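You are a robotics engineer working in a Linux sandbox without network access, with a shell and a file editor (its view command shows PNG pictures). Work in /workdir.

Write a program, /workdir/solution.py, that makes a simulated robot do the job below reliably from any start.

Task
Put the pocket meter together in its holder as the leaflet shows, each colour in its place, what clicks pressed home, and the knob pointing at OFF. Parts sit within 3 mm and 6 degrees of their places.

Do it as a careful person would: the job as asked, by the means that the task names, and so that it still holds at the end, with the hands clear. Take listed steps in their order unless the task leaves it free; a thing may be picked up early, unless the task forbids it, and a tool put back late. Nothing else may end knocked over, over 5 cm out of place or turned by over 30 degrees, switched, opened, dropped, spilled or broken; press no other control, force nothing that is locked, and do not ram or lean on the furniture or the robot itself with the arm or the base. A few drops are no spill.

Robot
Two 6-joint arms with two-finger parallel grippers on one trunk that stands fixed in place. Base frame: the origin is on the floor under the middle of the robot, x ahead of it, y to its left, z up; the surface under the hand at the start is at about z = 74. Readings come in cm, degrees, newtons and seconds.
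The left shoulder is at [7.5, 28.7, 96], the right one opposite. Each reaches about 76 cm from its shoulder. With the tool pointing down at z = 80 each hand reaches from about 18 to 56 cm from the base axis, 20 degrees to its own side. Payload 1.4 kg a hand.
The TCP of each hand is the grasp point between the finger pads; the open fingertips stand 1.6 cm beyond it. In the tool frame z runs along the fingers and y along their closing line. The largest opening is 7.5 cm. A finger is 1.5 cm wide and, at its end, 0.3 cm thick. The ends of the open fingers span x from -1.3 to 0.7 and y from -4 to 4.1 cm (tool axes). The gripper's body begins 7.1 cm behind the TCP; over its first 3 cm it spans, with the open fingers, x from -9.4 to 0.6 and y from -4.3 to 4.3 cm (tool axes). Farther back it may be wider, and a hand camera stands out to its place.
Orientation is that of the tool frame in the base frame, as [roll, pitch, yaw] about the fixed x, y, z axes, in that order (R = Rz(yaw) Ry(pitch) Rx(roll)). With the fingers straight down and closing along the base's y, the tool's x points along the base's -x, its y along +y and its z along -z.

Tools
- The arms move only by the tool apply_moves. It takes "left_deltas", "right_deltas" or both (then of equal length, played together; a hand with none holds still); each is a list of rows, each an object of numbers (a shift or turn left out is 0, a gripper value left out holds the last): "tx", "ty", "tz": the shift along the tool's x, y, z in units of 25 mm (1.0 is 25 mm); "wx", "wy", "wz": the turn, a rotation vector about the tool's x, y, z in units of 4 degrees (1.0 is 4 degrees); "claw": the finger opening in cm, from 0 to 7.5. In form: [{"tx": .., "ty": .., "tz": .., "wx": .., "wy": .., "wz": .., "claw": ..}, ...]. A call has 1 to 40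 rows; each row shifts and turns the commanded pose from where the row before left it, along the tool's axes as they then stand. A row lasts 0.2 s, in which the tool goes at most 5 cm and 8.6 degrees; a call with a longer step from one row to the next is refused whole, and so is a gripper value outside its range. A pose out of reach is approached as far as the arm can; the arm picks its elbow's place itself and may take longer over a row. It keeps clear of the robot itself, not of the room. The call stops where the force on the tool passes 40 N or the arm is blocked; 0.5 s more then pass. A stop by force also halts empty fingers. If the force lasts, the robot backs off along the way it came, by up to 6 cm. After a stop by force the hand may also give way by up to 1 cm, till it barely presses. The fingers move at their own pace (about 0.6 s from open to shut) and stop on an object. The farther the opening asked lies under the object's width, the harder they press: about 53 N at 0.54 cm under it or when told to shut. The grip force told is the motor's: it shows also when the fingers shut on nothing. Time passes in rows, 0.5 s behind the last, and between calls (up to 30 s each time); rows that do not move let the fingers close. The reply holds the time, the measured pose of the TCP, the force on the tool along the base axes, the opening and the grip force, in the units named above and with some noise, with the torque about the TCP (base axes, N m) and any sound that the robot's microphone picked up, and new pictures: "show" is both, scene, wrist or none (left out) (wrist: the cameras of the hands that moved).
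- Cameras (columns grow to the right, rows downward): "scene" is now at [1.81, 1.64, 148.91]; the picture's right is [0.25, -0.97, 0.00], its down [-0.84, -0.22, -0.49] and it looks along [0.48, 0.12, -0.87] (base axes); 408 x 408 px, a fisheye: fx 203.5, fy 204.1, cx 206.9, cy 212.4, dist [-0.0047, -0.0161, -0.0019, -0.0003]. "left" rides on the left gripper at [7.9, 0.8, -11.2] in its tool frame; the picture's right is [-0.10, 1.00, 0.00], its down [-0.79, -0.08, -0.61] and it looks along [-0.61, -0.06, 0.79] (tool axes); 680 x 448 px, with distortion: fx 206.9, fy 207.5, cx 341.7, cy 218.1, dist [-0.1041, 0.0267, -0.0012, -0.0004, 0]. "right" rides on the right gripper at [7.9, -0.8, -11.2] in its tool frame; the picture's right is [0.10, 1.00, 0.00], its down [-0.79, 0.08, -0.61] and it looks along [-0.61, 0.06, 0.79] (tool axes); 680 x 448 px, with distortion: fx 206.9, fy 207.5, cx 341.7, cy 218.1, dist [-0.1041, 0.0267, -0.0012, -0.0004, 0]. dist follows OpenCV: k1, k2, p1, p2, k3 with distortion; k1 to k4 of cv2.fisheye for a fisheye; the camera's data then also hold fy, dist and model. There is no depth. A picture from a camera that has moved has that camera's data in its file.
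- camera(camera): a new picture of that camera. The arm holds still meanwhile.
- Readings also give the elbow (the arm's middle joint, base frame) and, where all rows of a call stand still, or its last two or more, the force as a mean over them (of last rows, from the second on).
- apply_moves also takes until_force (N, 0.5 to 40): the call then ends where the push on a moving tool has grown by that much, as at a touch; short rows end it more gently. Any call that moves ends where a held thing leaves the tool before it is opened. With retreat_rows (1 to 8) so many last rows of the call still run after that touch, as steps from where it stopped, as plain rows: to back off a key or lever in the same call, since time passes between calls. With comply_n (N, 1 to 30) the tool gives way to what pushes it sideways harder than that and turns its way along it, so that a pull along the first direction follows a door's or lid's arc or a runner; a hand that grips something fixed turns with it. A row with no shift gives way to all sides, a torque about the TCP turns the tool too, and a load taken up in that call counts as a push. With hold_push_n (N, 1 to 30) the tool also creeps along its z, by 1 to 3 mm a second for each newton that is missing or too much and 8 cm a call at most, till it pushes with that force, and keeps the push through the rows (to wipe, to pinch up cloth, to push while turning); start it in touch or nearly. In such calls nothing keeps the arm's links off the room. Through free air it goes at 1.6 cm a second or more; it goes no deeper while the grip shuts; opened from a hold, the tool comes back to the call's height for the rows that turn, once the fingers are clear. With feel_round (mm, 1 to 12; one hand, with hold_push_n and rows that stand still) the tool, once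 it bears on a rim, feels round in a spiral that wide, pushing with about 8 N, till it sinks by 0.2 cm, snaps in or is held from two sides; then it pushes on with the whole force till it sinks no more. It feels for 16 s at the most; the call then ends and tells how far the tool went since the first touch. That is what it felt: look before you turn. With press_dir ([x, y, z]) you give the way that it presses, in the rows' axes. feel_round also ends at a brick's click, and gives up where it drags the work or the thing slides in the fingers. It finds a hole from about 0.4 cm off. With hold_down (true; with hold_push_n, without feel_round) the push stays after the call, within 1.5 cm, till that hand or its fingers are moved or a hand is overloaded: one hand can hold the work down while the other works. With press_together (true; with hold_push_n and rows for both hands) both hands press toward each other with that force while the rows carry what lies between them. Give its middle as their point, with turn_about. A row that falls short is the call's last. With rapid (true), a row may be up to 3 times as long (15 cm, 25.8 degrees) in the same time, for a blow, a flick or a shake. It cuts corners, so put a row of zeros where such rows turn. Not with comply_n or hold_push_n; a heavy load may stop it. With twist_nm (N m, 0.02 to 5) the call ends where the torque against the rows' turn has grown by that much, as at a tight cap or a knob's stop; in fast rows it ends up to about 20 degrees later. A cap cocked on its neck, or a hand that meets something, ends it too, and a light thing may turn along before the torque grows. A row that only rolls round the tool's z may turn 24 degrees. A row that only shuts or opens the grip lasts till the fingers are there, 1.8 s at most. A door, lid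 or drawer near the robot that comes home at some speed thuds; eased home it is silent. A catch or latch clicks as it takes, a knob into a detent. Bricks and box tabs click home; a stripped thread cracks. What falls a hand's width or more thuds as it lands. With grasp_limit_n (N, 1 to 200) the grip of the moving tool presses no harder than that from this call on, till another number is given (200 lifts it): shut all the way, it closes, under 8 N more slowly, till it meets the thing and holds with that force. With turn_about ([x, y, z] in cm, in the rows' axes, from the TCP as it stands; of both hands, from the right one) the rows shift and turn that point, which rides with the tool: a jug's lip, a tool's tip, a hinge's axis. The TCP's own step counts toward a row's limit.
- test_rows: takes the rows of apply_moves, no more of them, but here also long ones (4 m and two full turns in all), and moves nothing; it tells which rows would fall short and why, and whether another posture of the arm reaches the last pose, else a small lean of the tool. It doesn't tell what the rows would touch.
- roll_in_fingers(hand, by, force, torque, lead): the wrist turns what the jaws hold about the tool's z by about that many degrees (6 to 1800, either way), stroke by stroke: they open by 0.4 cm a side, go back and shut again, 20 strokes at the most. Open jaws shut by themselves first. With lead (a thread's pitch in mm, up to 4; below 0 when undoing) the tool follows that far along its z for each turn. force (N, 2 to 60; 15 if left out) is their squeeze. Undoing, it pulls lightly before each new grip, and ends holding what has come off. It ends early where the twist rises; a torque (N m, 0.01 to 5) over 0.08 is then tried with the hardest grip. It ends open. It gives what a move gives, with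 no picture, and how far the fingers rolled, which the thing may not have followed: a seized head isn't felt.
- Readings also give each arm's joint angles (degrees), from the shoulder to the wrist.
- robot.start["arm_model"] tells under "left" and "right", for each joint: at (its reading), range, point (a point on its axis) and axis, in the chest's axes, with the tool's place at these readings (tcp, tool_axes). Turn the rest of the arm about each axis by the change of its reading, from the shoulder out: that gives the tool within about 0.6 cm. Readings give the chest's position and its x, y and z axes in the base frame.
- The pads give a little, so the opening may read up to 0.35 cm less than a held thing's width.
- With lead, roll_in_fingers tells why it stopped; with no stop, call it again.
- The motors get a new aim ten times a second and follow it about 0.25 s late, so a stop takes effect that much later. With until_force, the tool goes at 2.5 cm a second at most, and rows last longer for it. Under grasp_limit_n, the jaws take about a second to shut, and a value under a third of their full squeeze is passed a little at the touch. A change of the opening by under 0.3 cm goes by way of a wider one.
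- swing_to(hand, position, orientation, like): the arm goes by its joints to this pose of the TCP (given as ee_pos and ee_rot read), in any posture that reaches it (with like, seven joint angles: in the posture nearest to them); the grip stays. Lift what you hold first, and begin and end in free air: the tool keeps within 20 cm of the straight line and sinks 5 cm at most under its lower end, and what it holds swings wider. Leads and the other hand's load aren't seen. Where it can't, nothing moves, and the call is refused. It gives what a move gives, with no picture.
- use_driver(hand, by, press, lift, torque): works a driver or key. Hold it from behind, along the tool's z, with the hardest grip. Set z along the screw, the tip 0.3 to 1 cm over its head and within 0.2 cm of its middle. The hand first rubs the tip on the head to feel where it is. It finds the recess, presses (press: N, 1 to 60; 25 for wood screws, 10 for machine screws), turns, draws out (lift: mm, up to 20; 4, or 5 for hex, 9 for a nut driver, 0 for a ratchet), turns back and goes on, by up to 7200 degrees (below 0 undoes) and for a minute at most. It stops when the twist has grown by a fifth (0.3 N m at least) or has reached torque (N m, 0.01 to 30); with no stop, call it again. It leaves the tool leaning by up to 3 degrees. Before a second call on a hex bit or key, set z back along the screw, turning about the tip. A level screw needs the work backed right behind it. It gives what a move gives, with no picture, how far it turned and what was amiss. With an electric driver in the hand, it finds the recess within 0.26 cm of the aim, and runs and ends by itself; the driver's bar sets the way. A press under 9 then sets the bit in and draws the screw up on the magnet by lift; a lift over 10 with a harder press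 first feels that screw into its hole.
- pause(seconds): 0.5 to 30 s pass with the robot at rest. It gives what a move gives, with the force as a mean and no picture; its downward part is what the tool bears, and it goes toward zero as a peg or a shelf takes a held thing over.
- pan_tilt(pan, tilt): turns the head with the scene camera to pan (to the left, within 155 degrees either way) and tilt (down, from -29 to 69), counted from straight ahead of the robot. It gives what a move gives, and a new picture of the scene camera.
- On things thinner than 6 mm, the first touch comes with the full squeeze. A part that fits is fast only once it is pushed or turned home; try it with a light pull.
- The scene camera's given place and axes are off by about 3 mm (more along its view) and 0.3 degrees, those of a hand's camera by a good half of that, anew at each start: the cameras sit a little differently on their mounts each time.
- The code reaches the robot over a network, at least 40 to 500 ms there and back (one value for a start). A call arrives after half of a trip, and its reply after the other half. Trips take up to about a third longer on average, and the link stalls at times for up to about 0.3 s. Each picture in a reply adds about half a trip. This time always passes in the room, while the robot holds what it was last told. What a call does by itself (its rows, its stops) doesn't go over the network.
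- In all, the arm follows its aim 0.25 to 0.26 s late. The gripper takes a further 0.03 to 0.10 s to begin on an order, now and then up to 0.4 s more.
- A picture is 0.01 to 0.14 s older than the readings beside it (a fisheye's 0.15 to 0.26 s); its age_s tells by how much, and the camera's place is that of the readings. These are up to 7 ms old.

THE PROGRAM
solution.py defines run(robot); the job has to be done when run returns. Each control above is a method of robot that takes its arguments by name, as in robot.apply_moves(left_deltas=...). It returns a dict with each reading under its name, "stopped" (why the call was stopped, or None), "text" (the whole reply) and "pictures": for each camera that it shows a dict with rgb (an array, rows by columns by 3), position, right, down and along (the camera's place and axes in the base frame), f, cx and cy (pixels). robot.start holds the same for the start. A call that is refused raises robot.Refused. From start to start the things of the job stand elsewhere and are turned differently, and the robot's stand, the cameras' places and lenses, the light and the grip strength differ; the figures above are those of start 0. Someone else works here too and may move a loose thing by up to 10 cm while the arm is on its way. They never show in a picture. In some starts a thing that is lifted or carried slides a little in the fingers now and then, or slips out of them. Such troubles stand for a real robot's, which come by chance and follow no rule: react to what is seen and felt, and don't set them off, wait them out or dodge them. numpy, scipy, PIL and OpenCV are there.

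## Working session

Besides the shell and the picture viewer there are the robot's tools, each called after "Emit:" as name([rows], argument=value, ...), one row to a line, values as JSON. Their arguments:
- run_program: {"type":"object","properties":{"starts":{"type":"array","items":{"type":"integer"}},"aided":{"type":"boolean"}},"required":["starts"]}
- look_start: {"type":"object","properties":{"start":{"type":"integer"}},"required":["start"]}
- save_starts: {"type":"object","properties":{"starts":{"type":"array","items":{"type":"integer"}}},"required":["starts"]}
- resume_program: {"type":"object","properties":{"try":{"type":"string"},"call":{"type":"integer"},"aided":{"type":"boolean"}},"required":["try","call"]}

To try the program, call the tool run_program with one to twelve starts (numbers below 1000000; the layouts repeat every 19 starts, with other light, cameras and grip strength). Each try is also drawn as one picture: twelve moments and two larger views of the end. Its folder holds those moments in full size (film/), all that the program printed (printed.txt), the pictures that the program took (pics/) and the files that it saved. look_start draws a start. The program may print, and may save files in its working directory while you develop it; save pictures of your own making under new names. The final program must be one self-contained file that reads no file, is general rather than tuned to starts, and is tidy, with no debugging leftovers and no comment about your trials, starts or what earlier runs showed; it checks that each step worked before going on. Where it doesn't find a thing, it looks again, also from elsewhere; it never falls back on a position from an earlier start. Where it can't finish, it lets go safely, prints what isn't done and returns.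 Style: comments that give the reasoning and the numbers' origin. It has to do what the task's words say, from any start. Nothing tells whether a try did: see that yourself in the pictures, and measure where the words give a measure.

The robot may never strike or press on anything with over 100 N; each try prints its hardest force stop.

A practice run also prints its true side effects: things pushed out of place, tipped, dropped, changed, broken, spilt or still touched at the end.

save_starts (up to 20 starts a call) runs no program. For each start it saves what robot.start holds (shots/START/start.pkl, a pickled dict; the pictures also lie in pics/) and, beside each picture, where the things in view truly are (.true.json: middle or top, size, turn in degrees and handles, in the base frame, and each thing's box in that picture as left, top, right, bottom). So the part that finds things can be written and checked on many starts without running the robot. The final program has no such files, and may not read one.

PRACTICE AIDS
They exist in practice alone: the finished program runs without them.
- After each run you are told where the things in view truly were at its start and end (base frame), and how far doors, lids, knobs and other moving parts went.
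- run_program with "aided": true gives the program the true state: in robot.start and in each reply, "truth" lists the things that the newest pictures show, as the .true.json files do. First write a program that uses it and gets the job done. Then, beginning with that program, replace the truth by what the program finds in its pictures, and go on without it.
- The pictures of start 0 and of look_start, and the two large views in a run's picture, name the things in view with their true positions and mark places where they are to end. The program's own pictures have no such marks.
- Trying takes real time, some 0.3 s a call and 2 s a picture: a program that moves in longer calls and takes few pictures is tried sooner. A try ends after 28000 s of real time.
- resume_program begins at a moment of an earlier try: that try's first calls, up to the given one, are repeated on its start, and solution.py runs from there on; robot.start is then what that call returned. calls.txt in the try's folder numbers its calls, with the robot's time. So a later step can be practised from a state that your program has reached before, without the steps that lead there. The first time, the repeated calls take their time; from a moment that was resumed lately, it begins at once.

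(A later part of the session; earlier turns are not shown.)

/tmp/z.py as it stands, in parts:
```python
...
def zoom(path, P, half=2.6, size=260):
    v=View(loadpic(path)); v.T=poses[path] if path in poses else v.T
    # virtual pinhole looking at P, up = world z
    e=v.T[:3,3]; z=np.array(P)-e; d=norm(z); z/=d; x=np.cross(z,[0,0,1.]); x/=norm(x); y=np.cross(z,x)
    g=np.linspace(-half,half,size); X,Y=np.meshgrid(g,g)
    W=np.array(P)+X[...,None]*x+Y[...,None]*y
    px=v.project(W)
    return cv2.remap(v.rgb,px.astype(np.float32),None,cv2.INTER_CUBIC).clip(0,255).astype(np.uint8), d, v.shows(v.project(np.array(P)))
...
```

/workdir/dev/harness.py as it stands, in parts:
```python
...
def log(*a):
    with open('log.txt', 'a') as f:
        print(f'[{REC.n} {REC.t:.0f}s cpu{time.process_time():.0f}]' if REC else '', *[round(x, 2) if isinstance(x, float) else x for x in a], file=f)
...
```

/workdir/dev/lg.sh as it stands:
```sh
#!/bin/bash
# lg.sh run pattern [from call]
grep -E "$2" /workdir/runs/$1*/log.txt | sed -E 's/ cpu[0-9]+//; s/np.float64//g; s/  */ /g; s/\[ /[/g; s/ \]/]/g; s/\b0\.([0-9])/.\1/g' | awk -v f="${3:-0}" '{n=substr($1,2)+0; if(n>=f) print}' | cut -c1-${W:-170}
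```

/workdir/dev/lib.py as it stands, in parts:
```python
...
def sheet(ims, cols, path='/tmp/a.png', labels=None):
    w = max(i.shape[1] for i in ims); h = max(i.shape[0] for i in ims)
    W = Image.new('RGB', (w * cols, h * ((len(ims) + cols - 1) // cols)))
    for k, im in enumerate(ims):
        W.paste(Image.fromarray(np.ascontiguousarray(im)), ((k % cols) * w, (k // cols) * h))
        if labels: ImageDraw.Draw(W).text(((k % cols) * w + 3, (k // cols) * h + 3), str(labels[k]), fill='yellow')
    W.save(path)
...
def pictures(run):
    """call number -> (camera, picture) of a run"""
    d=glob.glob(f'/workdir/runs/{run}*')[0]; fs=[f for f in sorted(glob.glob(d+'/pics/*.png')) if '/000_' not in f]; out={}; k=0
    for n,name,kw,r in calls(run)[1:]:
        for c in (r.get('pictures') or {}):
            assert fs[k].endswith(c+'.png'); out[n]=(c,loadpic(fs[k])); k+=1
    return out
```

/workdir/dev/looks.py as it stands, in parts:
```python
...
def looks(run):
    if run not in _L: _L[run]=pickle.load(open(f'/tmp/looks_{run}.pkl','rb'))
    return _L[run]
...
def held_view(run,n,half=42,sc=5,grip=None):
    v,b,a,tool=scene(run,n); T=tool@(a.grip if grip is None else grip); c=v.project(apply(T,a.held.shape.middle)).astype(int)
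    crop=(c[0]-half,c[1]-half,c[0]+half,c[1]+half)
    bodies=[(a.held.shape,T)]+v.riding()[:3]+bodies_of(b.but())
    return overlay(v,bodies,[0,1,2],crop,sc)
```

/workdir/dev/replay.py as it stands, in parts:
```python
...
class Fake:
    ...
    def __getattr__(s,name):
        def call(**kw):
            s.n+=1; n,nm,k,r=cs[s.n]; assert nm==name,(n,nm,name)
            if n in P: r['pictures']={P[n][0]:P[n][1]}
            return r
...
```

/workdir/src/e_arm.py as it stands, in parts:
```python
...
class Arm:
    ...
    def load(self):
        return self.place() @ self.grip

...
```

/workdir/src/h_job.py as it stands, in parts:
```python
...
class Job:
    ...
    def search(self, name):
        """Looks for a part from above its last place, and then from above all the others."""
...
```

Emit:
run_program(starts=[128,122,131])

```text
start 128: the program ran to its end; ended at 283 s after 128 calls; force stops 0; side effects: none; picture: runs/020_start128/film.png
truly, at the start (base frame, cm): meter board middle [38.1, 20.9, 77.1], turned -75.0 degrees; display block middle [36.0, -8.8, 75.5], turned -2.0 degrees; switch rotor middle [35.9, -0.6, 75.5], turned -91.0 degrees; block battery middle [43.2, -6.2, 75.6], turned -152.0 degrees; white fuse middle [25.7, -6.6, 75.9], turned -87.0 degrees; orange fuse middle [25.6, -2.6, 75.9], turned -87.0 degrees; white button middle [25.5, -15.2, 75.5], turned -87.0 degrees; black button middle [43.7, -16.1, 75.5], turned 151.0 degrees; meter front shell middle [35.8, 29.3, 75.7], turned -75.0 degrees; range knob middle [36.3, -13.7, 76.0], turned -87.0 degrees; black socket collar middle [30.6, -2.4, 75.3], turned -52.0 degrees; red socket collar middle [30.8, -16.8, 75.3], turned 130.0 degrees; parts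 board middle [34.0, -8.3, 75.0], turned -87.0 degrees; meter back shell middle [43.5, 8.0, 75.8], turned -90.0 degrees; parts board middle [36.9, 25.2, 74.9], turned -75.0 degrees; folded grey t-shirt middle [41.9, -38.7, 76.9], turned -89.0 degrees
truly, at the end (base frame, cm): meter board middle [43.6, 8.1, 77.9], turned -90.0 degrees; display block middle [36.0, -8.7, 75.5], turned -2.0 degrees; switch rotor middle [35.9, -0.5, 75.5], turned -91.0 degrees; white fuse middle [25.7, -6.4, 75.9], turned -88.0 degrees; orange fuse middle [25.6, -2.4, 75.9], turned -88.0 degrees; white button middle [25.4, -15.1, 75.5], turned -88.0 degrees; black button middle [43.6, -16.1, 75.5], turned 151.0 degrees; meter front shell middle [35.8, 29.3, 75.7], turned -75.0 degrees; range knob middle [36.2, -13.6, 76.0], turned -88.0 degrees; red socket collar middle [30.7, -16.7, 75.3], turned 130.0 degrees; remote control middle [29.5, -60.5, 74.8], turned -88.0 degrees; folded grey t-shirt middle [41.9, -38.7, 76.9], turned -89.0 degrees; folded grey t-shirt middle [42.6, -38.4, 74.9], turned -91.0 degrees; mended tuner middle [45.3, -60.0, 74.9], turned -2.0 degrees; parts board middle [36.9, 25.2, 74.9], turned -75.0 degrees; battery pack middle [55.7, -63.0, 74.8], turned -94.0 degrees
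Stopped at white fuse: it could not be gripped.
Not in place: white fuse, orange fuse, white button, black button, rotor, display, front shell, knob, black collar, red collar.

start 122: the program ran to its end; ended at 796 s after 410 calls; force stops 0; side effects: none; picture: runs/020_start122/film.png
truly, at the start (base frame, cm): meter board middle [47.8, 17.7, 77.1], turned -91.0 degrees; display block middle [50.7, -10.3, 75.5], turned -107.0 degrees; switch rotor middle [44.1, -3.8, 75.5], turned -86.0 degrees; block battery middle [50.3, -3.6, 75.6], turned -86.0 degrees; white fuse middle [34.1, -7.4, 75.9], turned -86.0 degrees; orange fuse middle [33.8, -3.4, 75.9], turned -86.0 degrees; white button middle [40.7, -9.0, 75.5], turned 39.0 degrees; black button middle [35.5, -9.9, 75.5], turned -175.0 degrees; meter front shell middle [47.9, 26.4, 75.7], turned -91.0 degrees; range knob middle [34.4, -14.9, 75.9], turned 80.0 degrees; black socket collar middle [39.2, -14.1, 75.3], turned -86.0 degrees; red socket collar middle [40.1, -5.1, 75.3], turned -113.0 degrees; parts board middle [47.9, 22.2, 74.9], turned -91.0 degrees; remote control middle [39.5, -60.5, 74.8], turned -88.0 degrees; meter back shell middle [53.5, 8.0, 75.8], turned -90.0 degrees; parts board middle [42.4, -8.9, 75.0], turned -86.0 degrees
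truly, at the end (base frame, cm): meter board middle [53.5, 8.0, 77.9], turned -90.0 degrees; display block middle [57.7, 8.0, 77.5], turned -90.0 degrees; white button middle [60.1, 9.4, 78.3], turned 69.0 degrees; black button middle [60.1, 6.8, 78.3], turned -161.0 degrees; meter front shell middle [53.5, 8.0, 77.7], turned -90.0 degrees; range knob middle [54.1, 8.0, 79.0], turned -90.0 degrees; black socket collar middle [46.9, 9.3, 79.1], turned -70.0 degrees; red socket collar middle [46.9, 6.7, 79.1], turned -96.0 degrees; remote control middle [39.5, -60.5, 74.8], turned -88.0 degrees; folded grey t-shirt middle [51.9, -38.7, 76.9], turned -89.0 degrees; folded grey t-shirt middle [52.6, -38.4, 74.9], turned -91.0 degrees; mended tuner middle [55.4, -60.0, 74.9], turned -2.0 degrees; parts board middle [47.9, 22.2, 74.9], turned -91.0 degrees
The meter is together, with the knob at OFF.

start 131: the program ran to its end; ended at 786 s after 354 calls; force stops 0; side effects: none; picture: runs/020_start131/film.png
truly, at the start (base frame, cm): meter board middle [48.6, 13.5, 77.1], turned -88.0 degrees; display block middle [58.0, -14.1, 75.5], turned 40.0 degrees; switch rotor middle [47.0, -5.9, 75.5], turned -172.0 degrees; block battery middle [57.7, -5.4, 75.6], turned -94.0 degrees; white fuse middle [41.2, -9.5, 75.9], turned -94.0 degrees; orange fuse middle [41.5, -5.5, 75.9], turned -94.0 degrees; white button middle [37.6, -19.0, 75.5], turned -93.0 degrees; meter front shell middle [48.3, 22.2, 75.7], turned -88.0 degrees; range knob middle [51.4, -11.8, 75.9], turned 100.0 degrees; black socket collar middle [53.3, -4.8, 75.3], turned -25.0 degrees; red socket collar middle [46.1, -15.8, 75.3], turned -18.0 degrees; folded grey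 t-shirt middle [46.9, -43.7, 76.9], turned -89.0 degrees; remote control middle [34.5, -65.5, 74.8], turned -88.0 degrees; folded grey t-shirt middle [47.6, -43.4, 74.9], turned -91.0 degrees; meter back shell middle [48.5, 3.0, 75.8], turned -90.0 degrees; parts board middle [48.4, 18.0, 74.9], turned -88.0 degrees
truly, at the end (base frame, cm): meter board middle [48.4, 3.0, 77.9], turned -90.0 degrees; display block middle [52.6, 3.0, 77.5], turned 90.0 degrees; switch rotor middle [49.0, 3.0, 77.5], turned -157.0 degrees; white button middle [55.0, 4.3, 78.3], turned -63.0 degrees; black button middle [55.1, 1.7, 78.3], turned 135.0 degrees; meter front shell middle [48.5, 3.0, 77.7], turned -90.0 degrees; range knob middle [49.1, 3.0, 79.0], turned -90.0 degrees; black socket collar middle [41.9, 4.3, 79.1], turned -10.0 degrees; red socket collar middle [41.9, 1.7, 79.1], turned 11.0 degrees; folded grey t-shirt middle [46.9, -43.7, 76.9], turned -89.0 degrees; remote control middle [34.5, -65.5, 74.8], turned -88.0 degrees; folded grey t-shirt middle [47.6, -43.4, 74.9], turned -91.0 degrees; mended tuner middle [50.4, -65.0, 74.9], turned -2.0 degrees; green plug middle [60.7, 59.5, 74.6], turned 90.0 degrees
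The meter is together, with the knob at OFF.
```

```bash
cd /workdir; python dev/ins.py 020; W=170 dev/lg.sh 020_start128 'PLAN|STOP|find|INTERR|shut|down|trimmed|review' 50 | head -40
```

```text
== battery
  122@14 l30 7m| 9m3l(1.2,-.3,3.8) p7(2.2) SLID h5.9 7m0l(.5,-.4,4.4) p7(3.1) h5.5 18m1l(-.0,-.5,4.7) p7(2.7) h5.6 10m0l(-.4,.1,3.6) p7(2.0) SLID h5.2 p12(-1.6)* S.66/.72(1.0,.5,1.9;-2,0)
  128@18 r16 6m| 7m3l(.0,-.0,3.4) p7(1.1) SLID h6.7 3m2l(-.5,-.1,5.5) p7(2.1) h4.4 p12(-.0)* S.6/.59(-.3,.6,.1;-2,0)
  131@39 l8 5m| 6m3l(-1.1,-.3,3.9) p7(1.9) h4.3 p12(.6) p17(-5.6)* S.73/.81(-.1,1.1,2.1;-0,1)
== board
  122@92 l24 4m| 9m4l(-.2,-.6,-.8) h.3 S.71/.73(-.1,-.4,.7;-0,0)
  128@52 l8 5m| 8m6l(-.6,1.1,-.7) h.7 S.69/.68(.5,.7,.7;-0,-0)
  131@65 l16 10m| 4m2l(-.1,-.1,-1.3) h.2 S.67/.67(.4,-.2,.4;-0,0)
== white fuse
  122@117 l16 7m| 7m3l(.2,.3,.9) p7(-.9) h1.2 p12(-4.8)* S.67/.68(-.6,.2,-.8;-0,1)
  128@79 l-18 4m|
  128@87 l-18 4m|
  128@95 l-18 4m|
  128@103 l-18 5m|
  128@112 l-18 4m|
  128@120 l-18 3m|
  131@89 r16 9m| SLID 6m3l(-.9,-.7,.6) p7(-1.8) h1.0 p12(-5.5)* S.68/.69(-.5,.1,-.7;0,1)
== orange fuse
  122@145 l16 3m| 5m3l(-1.0,.3,1.0) p7(-.5) h2.0 p12(-1.5) p17(-5.4) p22(-7.3) S.47/.6(.6,-.6,-2.0;0,8) <NOT SEATED orange fuse>
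  122@169 l30 4m| p7(-2.8) p12(-4.1) p17(-5.4) p22(-8.0) S.46/.55(-.7,-.6,-.2;0,10)
  131@118 l16 5m|
  131@127 l16 3m| 9m3l(-1.1,.2,1.1) p7(-.5) h1.8 p12(-4.4)* S.61/.64(-.6,-.2,-1.0;-0,2)
== white button
  122@185 l30 4m| SLID 9m4l(.8,-.4,-2.7)* S.83/.84(-.9,.3,.6;-0,-0)
  131@156 r36
  131@164 l30 10m| 8m3l(-.3,-.1,-2.0)* S.84/.88(-1.2,.6,1.0;-1,0)
== black button
  122@210 l30 5m| 4m2l(.6,-.5,-2.1)* S.8/.81(.1,-.2,-.8;1,2)
  131@193 l30 4m| 5m3l(.5,.3,-2.2)* S.79/.77(.0,-.3,-1.0;-1,1)
== rotor
  122@229 l24 3m| 5m3l(-.4,-.1,-.6) h.6 S.88/.88(-.5,.1,.8;-0,-1)
  131@213 r24 4m| 6m3l(-.8,-.8,-2.4) h-.1 S.81/.85(-.3,-1.1,1.4;1,-1)
== display relay
  122@248 r16 4m| 5m3l(.2,-.4,-.1)
== display
  122@267 l24 4m| 6m4l(-1.1,-.2,-1.6) h-.5 S.84/.85(-.4,-.2,.3;-0,-1)
  131@234 r30 4m| 9m3l(.0,.1,-1.2) h.6 S.78/.85(-.5,-.5,1.1;-2,-2)
== front shell
  122@291 l16 4m| <STOPPED stopped in row 8 (left hand): the held thing left th> <INTERRUPTED front shell stopped in row 8 (left hand): the he>
  122@302 l16 4m| 7m5l(-1.2,.0,-1.0)* S.82/.82(-.4,-.0,.8;-0,-0)
  131@258 l16 5m| 7m4l(-1.1,.1,-1.0)* S.89/.9(-.5,-.2,.7;-0,-0)
== knob relay
  122@326 r8 4m| 4m2l(.1,-.9,1.9)
== knob
  122@343 l30 5m| 12m3l(.5,.0,-1.9)* S.81/.79(.2,-.0,-.5;0,0)
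  131@282 r24 9m| 7m3l(.0,.5,-2.4)* S.73/.74(.4,.6,-1.0;0,-0)
== black collar
  122@371 l24 3m| 4m2l(.5,-.2,-1.6)* S.82/.83(.4,-.2,-.5;1,2)
  131@310 r16 4m| 7m3l(.0,.1,-2.5)* S.7/.72(.4,.2,-1.2;-4,3)
== red collar
  122@388 l16 3m| 5m3l(.9,-.5,-2.0)* S.71/.76(.4,-.2,-.8;1,2) S.89/.89(-.3,.3,1.0;0,0) S.7/.69(.2,-.2,-.7;-0,0) S.86/.85(.2,-.3,-.3;-2,-1) S.67/.65(.2,-.3,-.7;1,2)
  131@332 r16 3m| 5m3l(.7,.3,-2.3)* S.54/.64(.3,.3,-1.0;-4,1) S.86/.86(-.7,-.6,1.3;-0,-0) S.61/.61(.7,.3,-1.2;0,1) S.79/.8(.3,.3,-1.2;-1,1) S.54/.53(.3,.3,-.6;0,0)
== battery relay
  131@20 r30 4m| 5m3l(-.5,-.7,-.3)
[52 126s] review front shell .24 .38 [-.02 .07 0. -0. -.01 3.04]
[52 126s] find front shell nothing
[52 126s] PLAN board True ('left', (.1), 'yaw', 345, 330, 'lean', 8, 1.0, 0, array([43.1, 8.2, 76.6]))
[58 145s] down [-.02 .02 .08 .11 .25 -.15]
[59 147s] trimmed [-.03 .02 .08 .09 .26 -.15]
[60 148s] shut .78 .68 36.1
[64 154s] review display .4 .83 [.15 -.11 -.01 -5.05 -8.82 .01]
[79 180s] PLAN white fuse True ('left', (31.7), 'yaw', 3, 0, 'lean', -18, 1.0, -.24, array([39.8, 9.5, 77.3]))
[84 196s] down [-.07 .17 -.03 .33 .03 -0.]
[85 197s] trimmed [.07 -.01 -.04 -.09 -.3 -0.]
[86 198s] shut 1.2 .6 21.7
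[87 200s] PLAN white fuse True ('left', (31.6), 'yaw', 3, 0, 'lean', -18, 1.0, -.24, array([39.8, 9.5, 77.3]))
[89 205s] review display .29 .6 [.09 .31 0. .01 .01 1.06]
[92 211s] down [-.11 .08 -.05 .16 .14 -.18]
[93 212s] trimmed [-.1 .06 -.02 .1 .1 -.17]
[94 214s] shut 1.16 .6 24.8
[95 214s] PLAN white fuse True ('left', (31.6), 'yaw', 3, 0, 'lean', -18, 1.0, -.24, array([39.8, 9.5, 77.3]))
[100 227s] down [.01 -.2 .16 -.32 -.13 -.15]
[101 228s] trimmed [.06 -.04 -.05 .19 -.38 -.25]
[102 229s] shut 1.18 .6 24.4
[103 231s] PLAN white fuse True ('left', (31.7), 'yaw', 3, 0, 'lean', -18, 1.0, -.24, array([39.8, 9.5, 77.3]))
[105 237s] review display .48 .57 [-.35 -.05 -0. .01 -.02 1.05]
[108 243s] down [-.22 .1 -.19 .33 .27 -.13]
[110 246s] trimmed [-.11 .05 -.03 .21 -.1 -.17]
[111 247s] shut 1.19 .6 21.8
[112 248s] PLAN white fuse True ('left', (31.7), 'yaw', 3, 0, 'lean', -18, 1.0, -.24, array([39.8, 9.5, 77.3]))
[116 256s] review white fuse .47 .52 [.01 -.02 -0. 0. -0. -3.63]
[117 260s] down [.06 -.21 .23 -.21 -.31 0.]
[118 261s] trimmed [-.03 -.09 .01 .12 -.05 .01]
[119 262s] shut 1.17 .6 23.2
[120 263s] PLAN white fuse True ('left', (31.7), 'yaw', 3, 0, 'lean', -18, 1.0, -.24, array([39.8, 9.5, 77.3]))
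[124 270s] review white fuse .49 .53 [.02 -0. 0. 0. -.01 -1.4]
[125 274s] down [-.05 -.02 .02 .06 -.04 -0.]
[125 274s] trimmed [-.05 -.02 .02 .06 -.04 -0.]
[126 275s] shut 1.17 .6 25.3
```

```bash
cd /workdir && W=150 dev/lg.sh 020_start122 'load|  in |press|height|grip|SEAT|EXTRA|shut' 145 | head -24; python - <<'E'
exec(open('/workdir/dev/lib.py').read())
p=pictures('020_start122'); print([n for n in p if 140<n<200])
E
```

```text
[145 284s] SEAT white fuse True .67 95 [-.05 .01 -.04 -.01 -.03 -.21] .68 [-.06 .02 -.08 -.03 .7 -.87]
[151 298s] shut .5 .6 28.7
[152 298s] grip slip [.04 0. .03 -0. .02 0.] fit [-.08 -0. -.01 -.03 .84 -.1] dz [.08 -.01 .01 -.07 .82 .08]
[155 304s] load .67 [-0. -0. -0. -.02 .05 -.29] .74 [-.03 -0. .03 -.02 .08 -1.31] 
[157 306s] load .67 [-0. 0. 0. -.01 .03 -.19] .67 [-.03 .01 .03 .02 .07 -1.2] 
[159 308s] load .66 [-0. 0. -0. -.01 .04 -.2] .67 [-.02 0. .03 -0. .33 -.96] 
[160 312s] in [-.1 .03 .1 -.17 .5 .68] [-2.4, 1.1, 5.2] .5 False
[161 314s] press7 [-.22 .03 -.05 -.21 .8 .63] [.4, -.2, 10.6] .5 False
[162 314s] load .52 [-0. 0. -0. -.01 .01 -.18] .52 [-0. 0. -.01 -0. -.06 -1.47] 
[162 314s] height .2
[163 317s] press12 [-.27 .05 -.15 -.18 .93 .81] [-.2, .8, 13.8] .5 False
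[164 318s] press17 [-.38 .07 -.54 -.12 1.27 .78] [.2, .6, 18.7] .51 False
[165 320s] press22 [-.56 .13 -.73 -.02 1.66 .76] [.1, .2, 23.1] .51 False
[169 325s] SEAT orange fuse False .47 97 [.05 -.01 .04 0. .07 -.37] .6 [.06 -.06 -.2 .18 7.6 1.]
[169 325s] NOT SEATED orange fuse
[176 339s] shut .51 .6 24.7
[177 339s] grip slip [.01 -0. -.06 -0. -.24 0.] fit [-.02 0. -0. -.02 .37 -.06] dz [.06 .06 -0. -.12 .42 .29]
[178 342s] press7 [-.14 -.02 -.28 -1.04 8.85 1.33] [.5, -.7, 9.2] .51 False
[179 344s] press12 [-.22 -.01 -.41 -1.02 9.05 1.3] [-.5, -.7, 13.4] .51 False
[180 346s] press17 [-.37 .07 -.54 -.85 9.38 1.31] [-2.0, 1.0, 18.8] .51 False
[181 347s] press22 [-.62 .17 -.8 -.7 9.83 1.3] [-1.6, .0, 24.4] .51 False
[185 352s] SEAT orange fuse False .46 97 [.06 -.03 .06 .01 .1 -.08] .55 [-.07 -.06 -.02 .36 9.85 .71]
[192 369s] shut .99 1.08 31.0
[193 369s] grip slip [.1 0. 0. -0. -.03 0.] fit [-.04 -0. -.01 -.04 .03 .02] dz [0. -.03 .03 -.2 .22 .03]
[145, 147, 149, 152, 155, 157, 159, 162, 169, 171, 173, 177, 185, 187, 189, 193, 196, 198]
```

```bash
cd /workdir && cat > dev/zoom.py <<'E'
# zoom.py RUN x y z half n... : crops round a world point (as read), upright
exec(open('/workdir/dev/lib.py').read())
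run=sys.argv[1]; p=pictures(run); cx,cy,half=map(int,sys.argv[2:5]); ns=[int(a) for a in sys.argv[5:]]; ims=[]
for n in ns:
    im=p[n][1]['rgb'][::-1,::-1][cy-half:cy+half,cx-half:cx+half]; ims.append(cv2.resize(im,(450,450),interpolation=cv2.INTER_CUBIC))
sheet(ims,min(3,len(ims)),labels=ns)
E
python dev/zoom.py 020_start122 340 255 50 159 162 169 173 185 198
```

```text
(no output)
```

View /tmp/a.png

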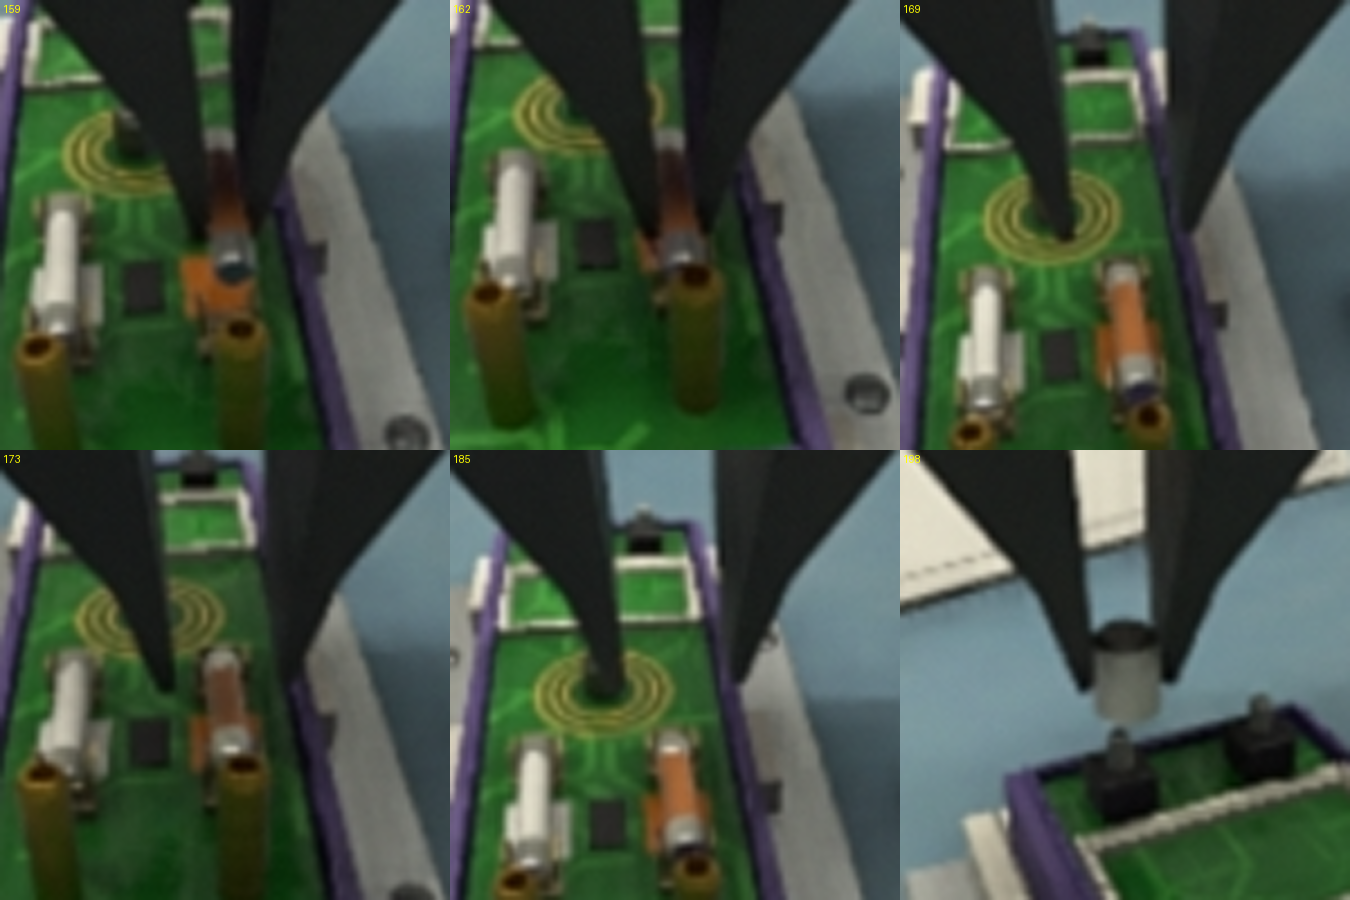

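```bash
cd /workdir && W=150 dev/lg.sh 020_start122 'load|  in |press|height|grip|SEAT|EXTRA|shut' 14 | head -34; python - <<'E'
exec(open('/workdir/dev/lib.py').read())
p=pictures('020_start122'); print([n for n in p if 14<n<95])
E
```

```text
[24 74s] shut 2.57 2.62 20.9
[25 74s] grip slip [-.11 -0. -.07 -0. .06 0.] fit [-.04 0. -.02 -.07 .44 .05] dz [-.02 -.04 -.01 .43 .28 .03]
[28 80s] load .82 [-0. -0. -0. -.02 .09 .18] .81 [.01 -.01 -.02 -.07 .32 .49] 
[30 83s] load .69 [0. -0. -0. .01 .08 -.01] .74 [.1 .01 -.14 .14 .87 .13] 
[36 91s] load .71 [0. -0. -0. 0. .02 .07] .75 [.09 .01 -.14 .12 .83 .14] 
[37 96s] in [.12 -.03 .38 .27 .47 .02] [-4.1, 1.2, 5.4] 2.57 False
[38 98s] press7 [.04 .08 .22 .57 .66 .05] [-1.3, -.6, 10.2] 2.57 False
[39 98s] load .5 [-.01 0. -0. .01 .01 .03] .64 [0. 0. -.13 .01 -15.82 -.34] SLID
[39 98s] height .59
[48 118s] in [.05 -.04 .44 -15.42 1.79 .72] [-6.2, 2.8, 6.7] 2.57 False
[49 120s] press7 [-.05 .07 .31 -15.11 1.97 .7] [-1.8, 1.0, 10.0] 2.57 False
[50 120s] load .65 [-.01 0. -0. .01 -.05 -.02] .66 [0. 0. -.02 .06 -4.78 .76] 
[50 120s] height .55
[52 123s] load .26 [.01 0. 0. .02 -.01 0.] .24 [.17 -0. -.21 .09 -2.25 -4.37] 
[71 158s] in [-0. -.05 .47 -15.17 2.6 .77] [-3.2, 1.4, 6.5] 2.57 False
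[72 160s] press7 [-.08 .13 .27 -14.88 2.72 .74] [.4, -.8, 8.8] 2.57 False
[73 160s] load .59 [-.01 0. -0. .01 -.06 -.01] .67 [0. 0. -.02 .06 -4.6 .69] 
[73 160s] height .56
[85 185s] in [-.04 .01 .36 -15.18 3.47 .76] [-4.7, 2.3, 5.6] 2.57 False
[86 186s] press7 [-.12 .08 .2 -14.78 3.63 .75] [-2.2, .8, 9.0] 2.57 False
[87 186s] load .51 [-.01 0. -0. .01 -.04 -.03] .72 [0. -.01 -.06 -.01 -9.25 .83] SLID
[87 186s] height .52
[88 190s] EXTRA {'heard': 'snap'}
[88 190s] press12 [-.19 .17 -.16 -23.86 3.49 .26] [-.2, -.3, 14.0] 2.57 True
[92 194s] SEAT battery True .66 137 [.09 -.02 .06 .02 .1 .52] .72 [.1 .05 .19 -2.17 .41 .55]
[99 210s] shut .76 .68 43.6
[100 210s] grip slip [.06 0. .06 0. .07 -0.] fit [-.04 -0. 0. -.25 -.31 -.08] dz [.01 -.01 -.01 .15 -.31 .08]
[103 215s] load .65 [-.01 -0. .01 -.07 .06 -.06] .65 [-.03 -.01 .05 .01 -.13 -.16] 
[105 218s] load .62 [0. 0. 0. -.01 -.11 -.08] .62 [0. -0. 0. -.01 -.15 -.1] 
[107 221s] load .58 [0. -0. -0. .01 -.06 -.03] .6 [.05 .01 -.09 -.18 .14 .07] 
[112 228s] load .6 [-0. -0. -0. -.02 .01 -.11] .61 [.01 0. -.02 -.04 .02 -.15] 
[113 231s] in [-.02 -.06 -.08 .13 .11 .14] [-6.4, 2.8, 3.4] .76 False
[114 231s] load .62 [.01 0. -.01 -.01 -.43 -0.] .62 [.01 .01 -.03 .2 -.49 -.13] 
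[114 231s] height .03
[17, 19, 25, 28, 30, 36, 39, 41, 47, 50, 52, 63, 70, 73, 75, 84, 87, 92, 94]
```

```bash
cd /workdir && python dev/zoom.py 020_start122 340 255 85 36 39 47 84 87 92
```

```text
(no output)
```

View /tmp/a.png

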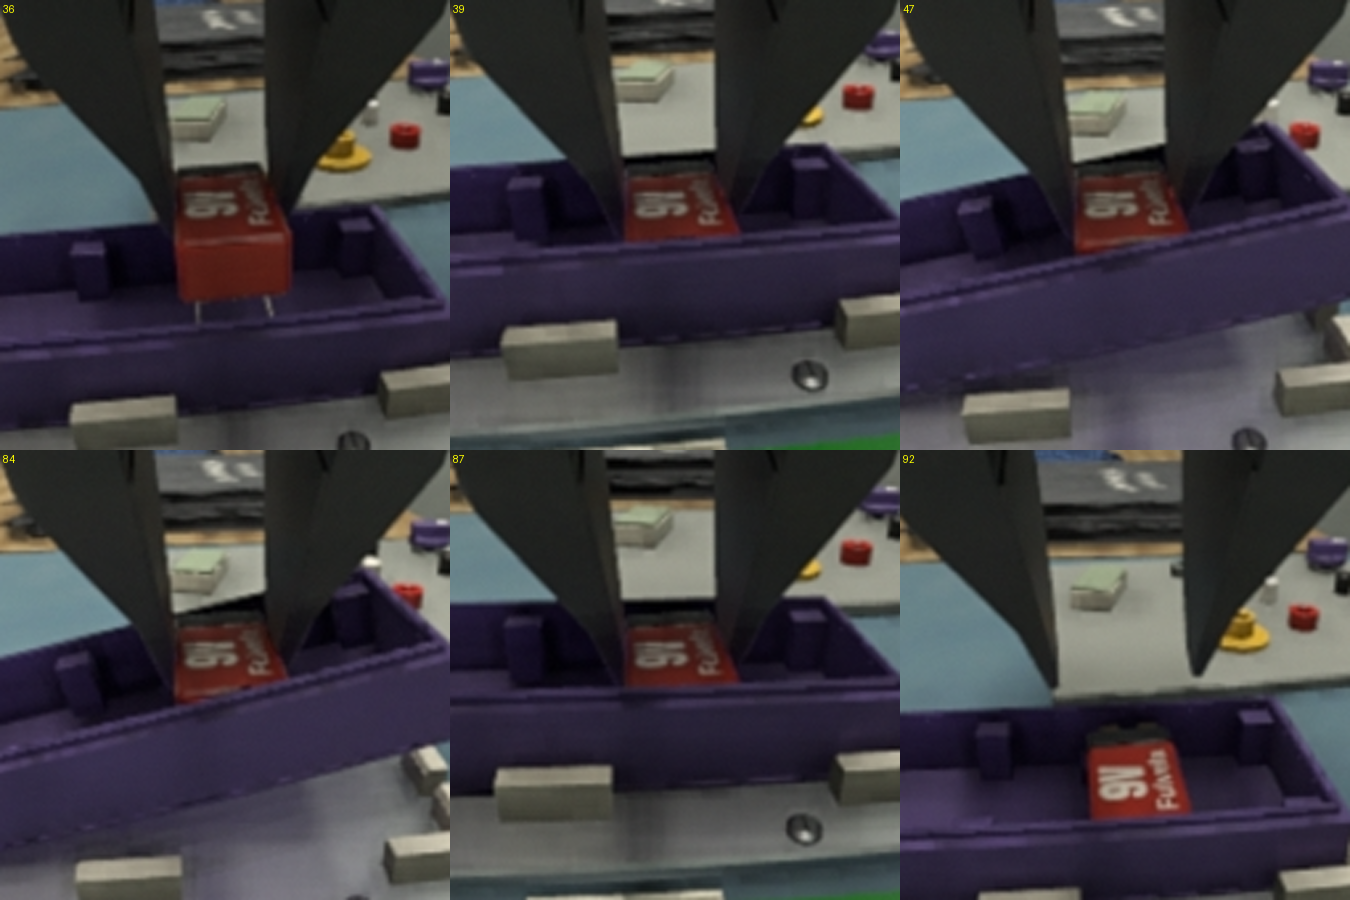

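```bash
cd /workdir && for r in runs/01[5-9]_* runs/020*; do python - "$r" <<'E'
import sys,re
r=sys.argv[1]
L=open(r+'/log.txt').read().split('\n')
part='';out=[]
def v(s): return [float(x) for x in s.split()]
for i,l in enumerate(L):
    m=re.search(r'PLAN (.*?) (True|False).*?\'(left|right)\'.*?\'yaw\', (\d+), (\d+), \'lean\', (-?\d+)',l)
    if m: part=m.group(1); info=f'{m.group(3)[0]}{m.group(6)} y{m.group(4)}>{m.group(5)}'
    if 'fuse' not in part: continue
    m=re.search(r'grip.*fit \[(.*?)\] dz \[(.*?)\]',l)
    if m: out.append(f'\n{r[5:8]}_{r[14:]} {part[0]} {info} fit{10*v(m.group(1))[0]:.1f} dz{10*v(m.group(2))[0]:.1f},{10*v(m.group(2))[2]:.1f}')
    m=re.search(r'  in \[(.*?)\]',l)
    if m: out.append(f' in{10*v(m.group(1))[0]:.1f},{10*v(m.group(1))[2]:.1f}')
    if 'snap' in l and 'EXTRA' in l: out.append('*')
    m=re.search(r'SEAT \w+ fuse.*\] (\S+) \[(.*?)\]',l)
    if m: out.append(f' S{10*v(m.group(2))[0]:.1f},{10*v(m.group(2))[2]:.1f},{v(m.group(2))[4]:.0f}')
print(''.join(out)[:600],end='')
E
done
```

```text
015_20 w r8 y354>0 fit-0.4 dz0.2,0.2 in-0.4,2.3*
015_20 o l8 y354>0 fit-0.4 dz0.6,0.1 in-1.9,2.7
015_21 w l0 y358>0 fit0.1 dz0.1,-0.1 in1.0,3.0*
015_21 o l0 y359>0 fit-0.5 dz0.7,0.0 in0.9,2.7
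015_24 w l8 y359>0 fit-0.5 dz0.9,-0.1 in-1.1,2.9*
015_24 o l8 y0>0 fit-0.5 dz0.7,0.1 in-0.7,3.5*
015_25 w l8 y9>0 fit-0.1 dz0.3,-0.0 in-1.1,1.9
015_25 o l8 y9>0 fit-0.1 dz0.3,0.1 in-0.1,3.5*
015_26 w l8 y3>359 fit-0.6 dz0.8,-0.1 in1.7,3.2
015_26 o r16 y1>0 fit-0.1 dz0.3,0.2 in0.0,2.9*
015_33 w l8 y184>0 fit-0.2 dz-0.3,-0.0 in-0.1,2.5*
015_33 o l8 y182>0 fit0.5 dz-0.1,-0.2 in-6.2,5.1
017_20 w l8 y354>0 fit-1.0 dz0.9,0.3 in-0.9,1.5* S-0.2,-0.1,-1
017_20 o l8 y354>0 fit-0.5 dz-0.1,0.6 in0.2,1.0* S-0.4,-0.3,0
017_24 w l16 y359>0 fit-0.0 dz0.8,0.5 in-0.1,0.3* S-0.3,-0.3,-2
017_24 o l8 y0>0 fit-0.1 dz0.7,0.4 in-1.0,1.1* S-0.5,-0.2,0
017_33 w l-12 y4>359 fit-0.4 dz-0.1,0.1 in-0.7,0.8 in-2.2,-4.3 in-2.8,-4.9 in-1.8,-5.7 in-4.1,-8.6 in-4.3,-10.1 in-0.8,1.8
018_23 w l-12 y0>0 fit-0.3 dz0.7,-0.0 in-1.0,2.3 in-2.4,7.0 in-2.4,7.5 in-0.5,5.3 in0.2,4.5 in-2.8,-2.7 in-1.0,3.9 in-1.5,4.3 in-0.8,4.2 in-0.4,2.2
018_23 w l-12 y0>1 fit-0.8 dz-2.4,0.2 in-0.8,2.9 in-1.1,3.1 in-1.2,3.0 in-2.5,2.8 in-2.7,2.9 in-3.2,2.8 in-1.5,1.8
018_23 w l-12 y1>1 fit-0.2 dz4.2,0.6 in0.9,3.5 in-1.4,3.4 in0.6,3.6 in-0.9,2.6 in-0.6,1.9 in-0.9,1.9 S2.1,-1.2,13
018_27 w l16 y6>0 fit0.0 dz0.5,0.4 in2.4,1.1 in3.0,1.2 in2.6,1.0 S-2.1,-2.1,0
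019_23 w l-12 y1>0 fit-0.3 dz0.7,-0.2 in-0.4,3.3 in-0.5,-2.4 S-0.4,1.1,-1
019_23 w l8 y5>5 fit-0.6 dz0.3,0.0* S-1.0,1.0,2
019_23 o l-12 y1>3 fit0.1 dz0.1,-0.3 in-0.5,1.6 S-1.1,1.7,-0
019_23 o l16 y1>1 fit-0.1 dz0.2,-0.2* S-0.6,-0.3,0
020_122 w l16 y4>0 fit-0.5 dz0.4,0.3 in0.2,0.9* S-0.6,-0.8,1
020_122 o l16 y4>0 fit-0.8 dz0.8,0.1 in-1.0,1.0 S0.6,-2.0,8
020_122 o l30 y0>0 fit-0.2 dz0.6,-0.0 S-0.7,-0.2,10
020_131 w r16 y357>0 fit-0.8 dz0.9,-0.1 in-0.9,0.6* S-0.5,-0.7,1
020_131 o l16 y356>0 fit-1.1 dz0.9,0.2 in-1.1,1.1* S-0.6,-1.0,2
```

```bash
cd /workdir && cat dev/looks.py; cat dev/lib.py | cut -c1-220; python -c "
import json
d=json.load(open('shots/8/pics/000_right.true.json'))
print([t for t in d['things'] if 'fuse' in t['name']][:1])"; ls /tmp/looks_*; ls runs/020_start122 | head -20
```

```text
exec(open('/workdir/dev/lib.py').read())
_L={}
def looks(run):
    if run not in _L: _L[run]=pickle.load(open(f'/tmp/looks_{run}.pkl','rb'))
    return _L[run]
def scene(run,n):
    L=looks(run)[n]; v=View(dict(L['pic'],rgb=L['rgb'])); v.T=L['T']; tool=v.T@inv(L['mount'])
    b=Bench(); b.things={k:Thing(k,T) for k,(T,s) in L['things'].items()}
    class A: pass
    a=A(); a.mount=L["mount"]; a.width=L["width"]; a.grip=L['grip']; a.held=L['held'] and Thing(L['held'],np.eye(4))
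    v.riders=[(s,inv(a.mount)@T) for s,T in hand_bodies(L['width'])+([(a.held.shape,a.grip)] if a.held else [])]
    return v,b,a,tool
def held_view(run,n,half=42,sc=5,grip=None):
    v,b,a,tool=scene(run,n); T=tool@(a.grip if grip is None else grip); c=v.project(apply(T,a.held.shape.middle)).astype(int)
    crop=(c[0]-half,c[1]-half,c[0]+half,c[1]+half)
    bodies=[(a.held.shape,T)]+v.riding()[:3]+bodies_of(b.but())
    return overlay(v,bodies,[0,1,2],crop,sc)
import glob, pickle, json, sys
for f in sorted(glob.glob('/workdir/src/[a-z]_*.py')): exec(compile(open(f).read(), f, 'exec'))
np.set_printoptions(suppress=True, linewidth=200, precision=3)
from PIL import Image, ImageDraw
def loadpic(path):
    p = json.load(open(path[:-4] + '.json')); p['rgb'] = np.array(Image.open(path).convert('RGB')); return p
def render(view, bodies, crop=None, ss=1):
    h, w = view.rgb.shape[:2]; l, t, r, b = crop or (0, 0, w, h)
    u, v = np.meshgrid(l + (np.arange((r - l) * ss) + .5) / ss - .5, t + (np.arange((b - t) * ss) + .5) / ss - .5)
    c = cast(bodies, view.T[:3, 3], view.rays(np.stack([u, v], -1)))[1]
    return np.nan_to_num(c).reshape(*u.shape, 3).clip(0, 255).astype(np.uint8)
def overlay(view, bodies, indices, crop=None, sc=3, spacing=2.5):
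    h, w = view.rgb.shape[:2]; l, t, r, b = crop or (0, 0, w, h)
    im = cv2.warpAffine(view.rgb.astype(np.uint8), np.array([[sc, 0, (.5 - l) * sc - .5], [0, sc, (.5 - t) * sc - .5]]), ((r - l) * sc, (b - t) * sc), flags=cv2.INTER_CUBIC)
    for i in indices:
        tr = Trace(view, bodies, i); tr.measure(bodies[i][1], 2); m = tr.misses(bodies[i][1])
        for p, wt, mm in zip(tr.pixels, tr.weight, m):
            q = ((p - [l, t] + .5) * sc - .5) * 16
            cv2.circle(im, (int(q[0]), int(q[1])), 14, (0, 255, 0) if wt > .3 and abs(mm) < .6 else (255, 255, 0) if wt > .3 else (255, 0, 0), -1, cv2.LINE_AA, 4)
    return im[::-1, ::-1] if not view.fisheye else im
def sheet(ims, cols, path='/tmp/a.png', labels=None):
    w = max(i.shape[1] for i in ims); h = max(i.shape[0] for i in ims)
    W = Image.new('RGB', (w * cols, h * ((len(ims) + cols - 1) // cols)))
    for k, im in enumerate(ims):
        W.paste(Image.fromarray(np.ascontiguousarray(im)), ((k % cols) * w, (k // cols) * h))
        if labels: ImageDraw.Draw(W).text(((k % cols) * w + 3, (k // cols) * h + 3), str(labels[k]), fill='yellow')
    W.save(path)
def ortho(view, T, xr, yr, z, ppc=60, grid=True):
    """top view of plane z in frame T: X up, Y left"""
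    xs = np.arange(xr[1], xr[0], -1 / ppc); ys = np.arange(yr[1], yr[0], -1 / ppc)
    Y, X = np.meshgrid(ys, xs)
    px = view.project(apply(T, np.stack([X, Y, np.full_like(X, z)], -1)))
    im = cv2.remap(view.rgb, px.astype(np.float32), None, cv2.INTER_CUBIC).clip(0, 255).astype(np.uint8)
    if grid:
        for x in range(int(np.ceil(xr[0])), int(xr[1]) + 1):
            for y in range(int(np.ceil(yr[0])), int(yr[1]) + 1):
                cv2.drawMarker(im, (int(round((yr[1] - y) * ppc)), int(round((xr[1] - x) * ppc))), (0, 255, 255) if x and y else (255, 0, 0), cv2.MARKER_CROSS, 7)
    return im
def tool(r,side):
    T=np.eye(4); T[:3,:3]=Rotation.from_euler('xyz',r[side+'_ee_rot'],degrees=True).as_matrix(); T[:3,3]=r[side+'_ee_pos']; return T
def handbodies(T,w): return [(SHAPES[s],T@flat(0,s*w/2,0)) for s in SIDES]+[(SHAPES['palm'],T)]
def mount_of(r,side):
    v=View(r['pictures'][side]); v.T=inv(tool(r,side))@v.T
    b=handbodies(np.eye(4),r[side+'_gripper_width'])+[(SHAPES['table'],pose((-20,-15,12),(180,0,0)))]
    fit_view(v,b,[0,1],(.2,.2,.2,.2,.2,.2),rounds=((6,4),(3,2,2)),spacing=2)
    return v.T
NAMES={'meter board':'board','display block':'display','switch rotor':'rotor','block battery':'battery','meter front shell':'front shell','range knob':'knob','black socket collar':'black collar','red socket collar':'red 
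def truth_poses(things):
    out={}
    for t in things:
        n=NAMES.get(t['name'],t['name'])
        if n in SHAPES: out[n]=flat(*t['centre'][:2],74 if n in('mat','holder') else t['foot_top_z'][0],t['yaw']+90)
    return out
def start_truth(st):
    out={}
    for c in ('left','right','scene'): out.update(truth_poses(json.load(open(f'/workdir/shots/{st%19}/pics/000_{c}.true.json'))['things']))
    return out

def calls(run):
    f=open(glob.glob(f'/workdir/runs/{run}*')[0]+'/calls.pkl','rb'); out=[]
    while True:
        try: out.append(pickle.load(f))
        except EOFError: return out

def log(*a): print(*[round(x,2) if isinstance(x,float) else x for x in a])
def pictures(run):
    """call number -> (camera, picture) of a run"""
    d=glob.glob(f'/workdir/runs/{run}*')[0]; fs=[f for f in sorted(glob.glob(d+'/pics/*.png')) if '/000_' not in f]; out={}; k=0
    for n,name,kw,r in calls(run)[1:]:
        for c in (r.get('pictures') or {}):
            assert fs[k].endswith(c+'.png'); out[n]=(c,loadpic(fs[k])); k+=1
    return out
[{'name': 'white fuse', 'centre': [34.1, -7.4, 75.9], 'size': [0.6, 3.2, 0.6], 'yaw': -86.0, 'tilt': 0, 'foot_top_z': [75.6, 76.2], 'box': [361, 148, 367, 169]}]
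/tmp/looks_015_start20.pkl
/tmp/looks_015_start21.pkl
/tmp/looks_015_start25.pkl
/tmp/looks_015_start26.pkl
/tmp/looks_017_start20.pkl
/tmp/looks_017_start24.pkl
/tmp/looks_017_start33.pkl
/tmp/looks_018_start23.pkl
/tmp/looks_018_start27.pkl
/tmp/looks_019.pkl
calls.pkl
calls.txt
film
film.png
log.txt
pics
printed.txt
solution.py
state_battery.pkl
state_black_button.pkl
state_black_collar.pkl
state_board.pkl
state_display.pkl
state_front_shell.pkl
state_knob.pkl
state_orange_fuse.pkl
state_red_collar.pkl
state_rotor.pkl
state_white_button.pkl
state_white_fuse.pkl
```

```bash
cd /workdir && export OMP_NUM_THREADS=1 OPENBLAS_NUM_THREADS=1 && sed -i "s|for f in sorted(glob.glob('/workdir/src/\[a-z\]_\*.py'))|import os\nfor f in sorted(glob.glob(os.environ.get('SRC','/workdir/src')+'/[a-z]_*.py'))|" dev/lib.py && sed -i "s|s.n+=1; n,nm,k,r=cs\[s.n\]; assert nm==name,(n,nm,name)|s.n+=1; n,nm,k,r=cs[s.n]; assert nm==name and n<int(os.environ.get('UPTO',9999)),(n,nm,name)|" dev/replay.py && time (SRC=/workdir/old/src020 UPTO=200 python dev/replay.py 020_start122; SRC=/workdir/old/src020 UPTO=160 python dev/replay.py 020_start131)
cat > dev/t_fuse.py <<'E'
exec(open('/workdir/dev/looks.py').read())
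ims=[];lab=[]
for run,ns in (('020_start122',(152,159)),('020_start131',None),('019',(61,66))):
    L=looks(run); ns=ns or [n for n in L if L[n]['held']=='orange fuse'][:3:2]
    for n in ns: ims.append(held_view(run,n,28,8)); lab.append(f'{run} {n}')
sheet(ims,3,labels=lab)
E
python dev/t_fuse.py
```

```text
AssertionError((200, 'apply_moves', 'apply_moves'))
020_start122 51
AssertionError((160, 'camera', 'camera'))
020_start131 50
real	3m48.726s
user	3m40.593s
sys	0m2.542s
```

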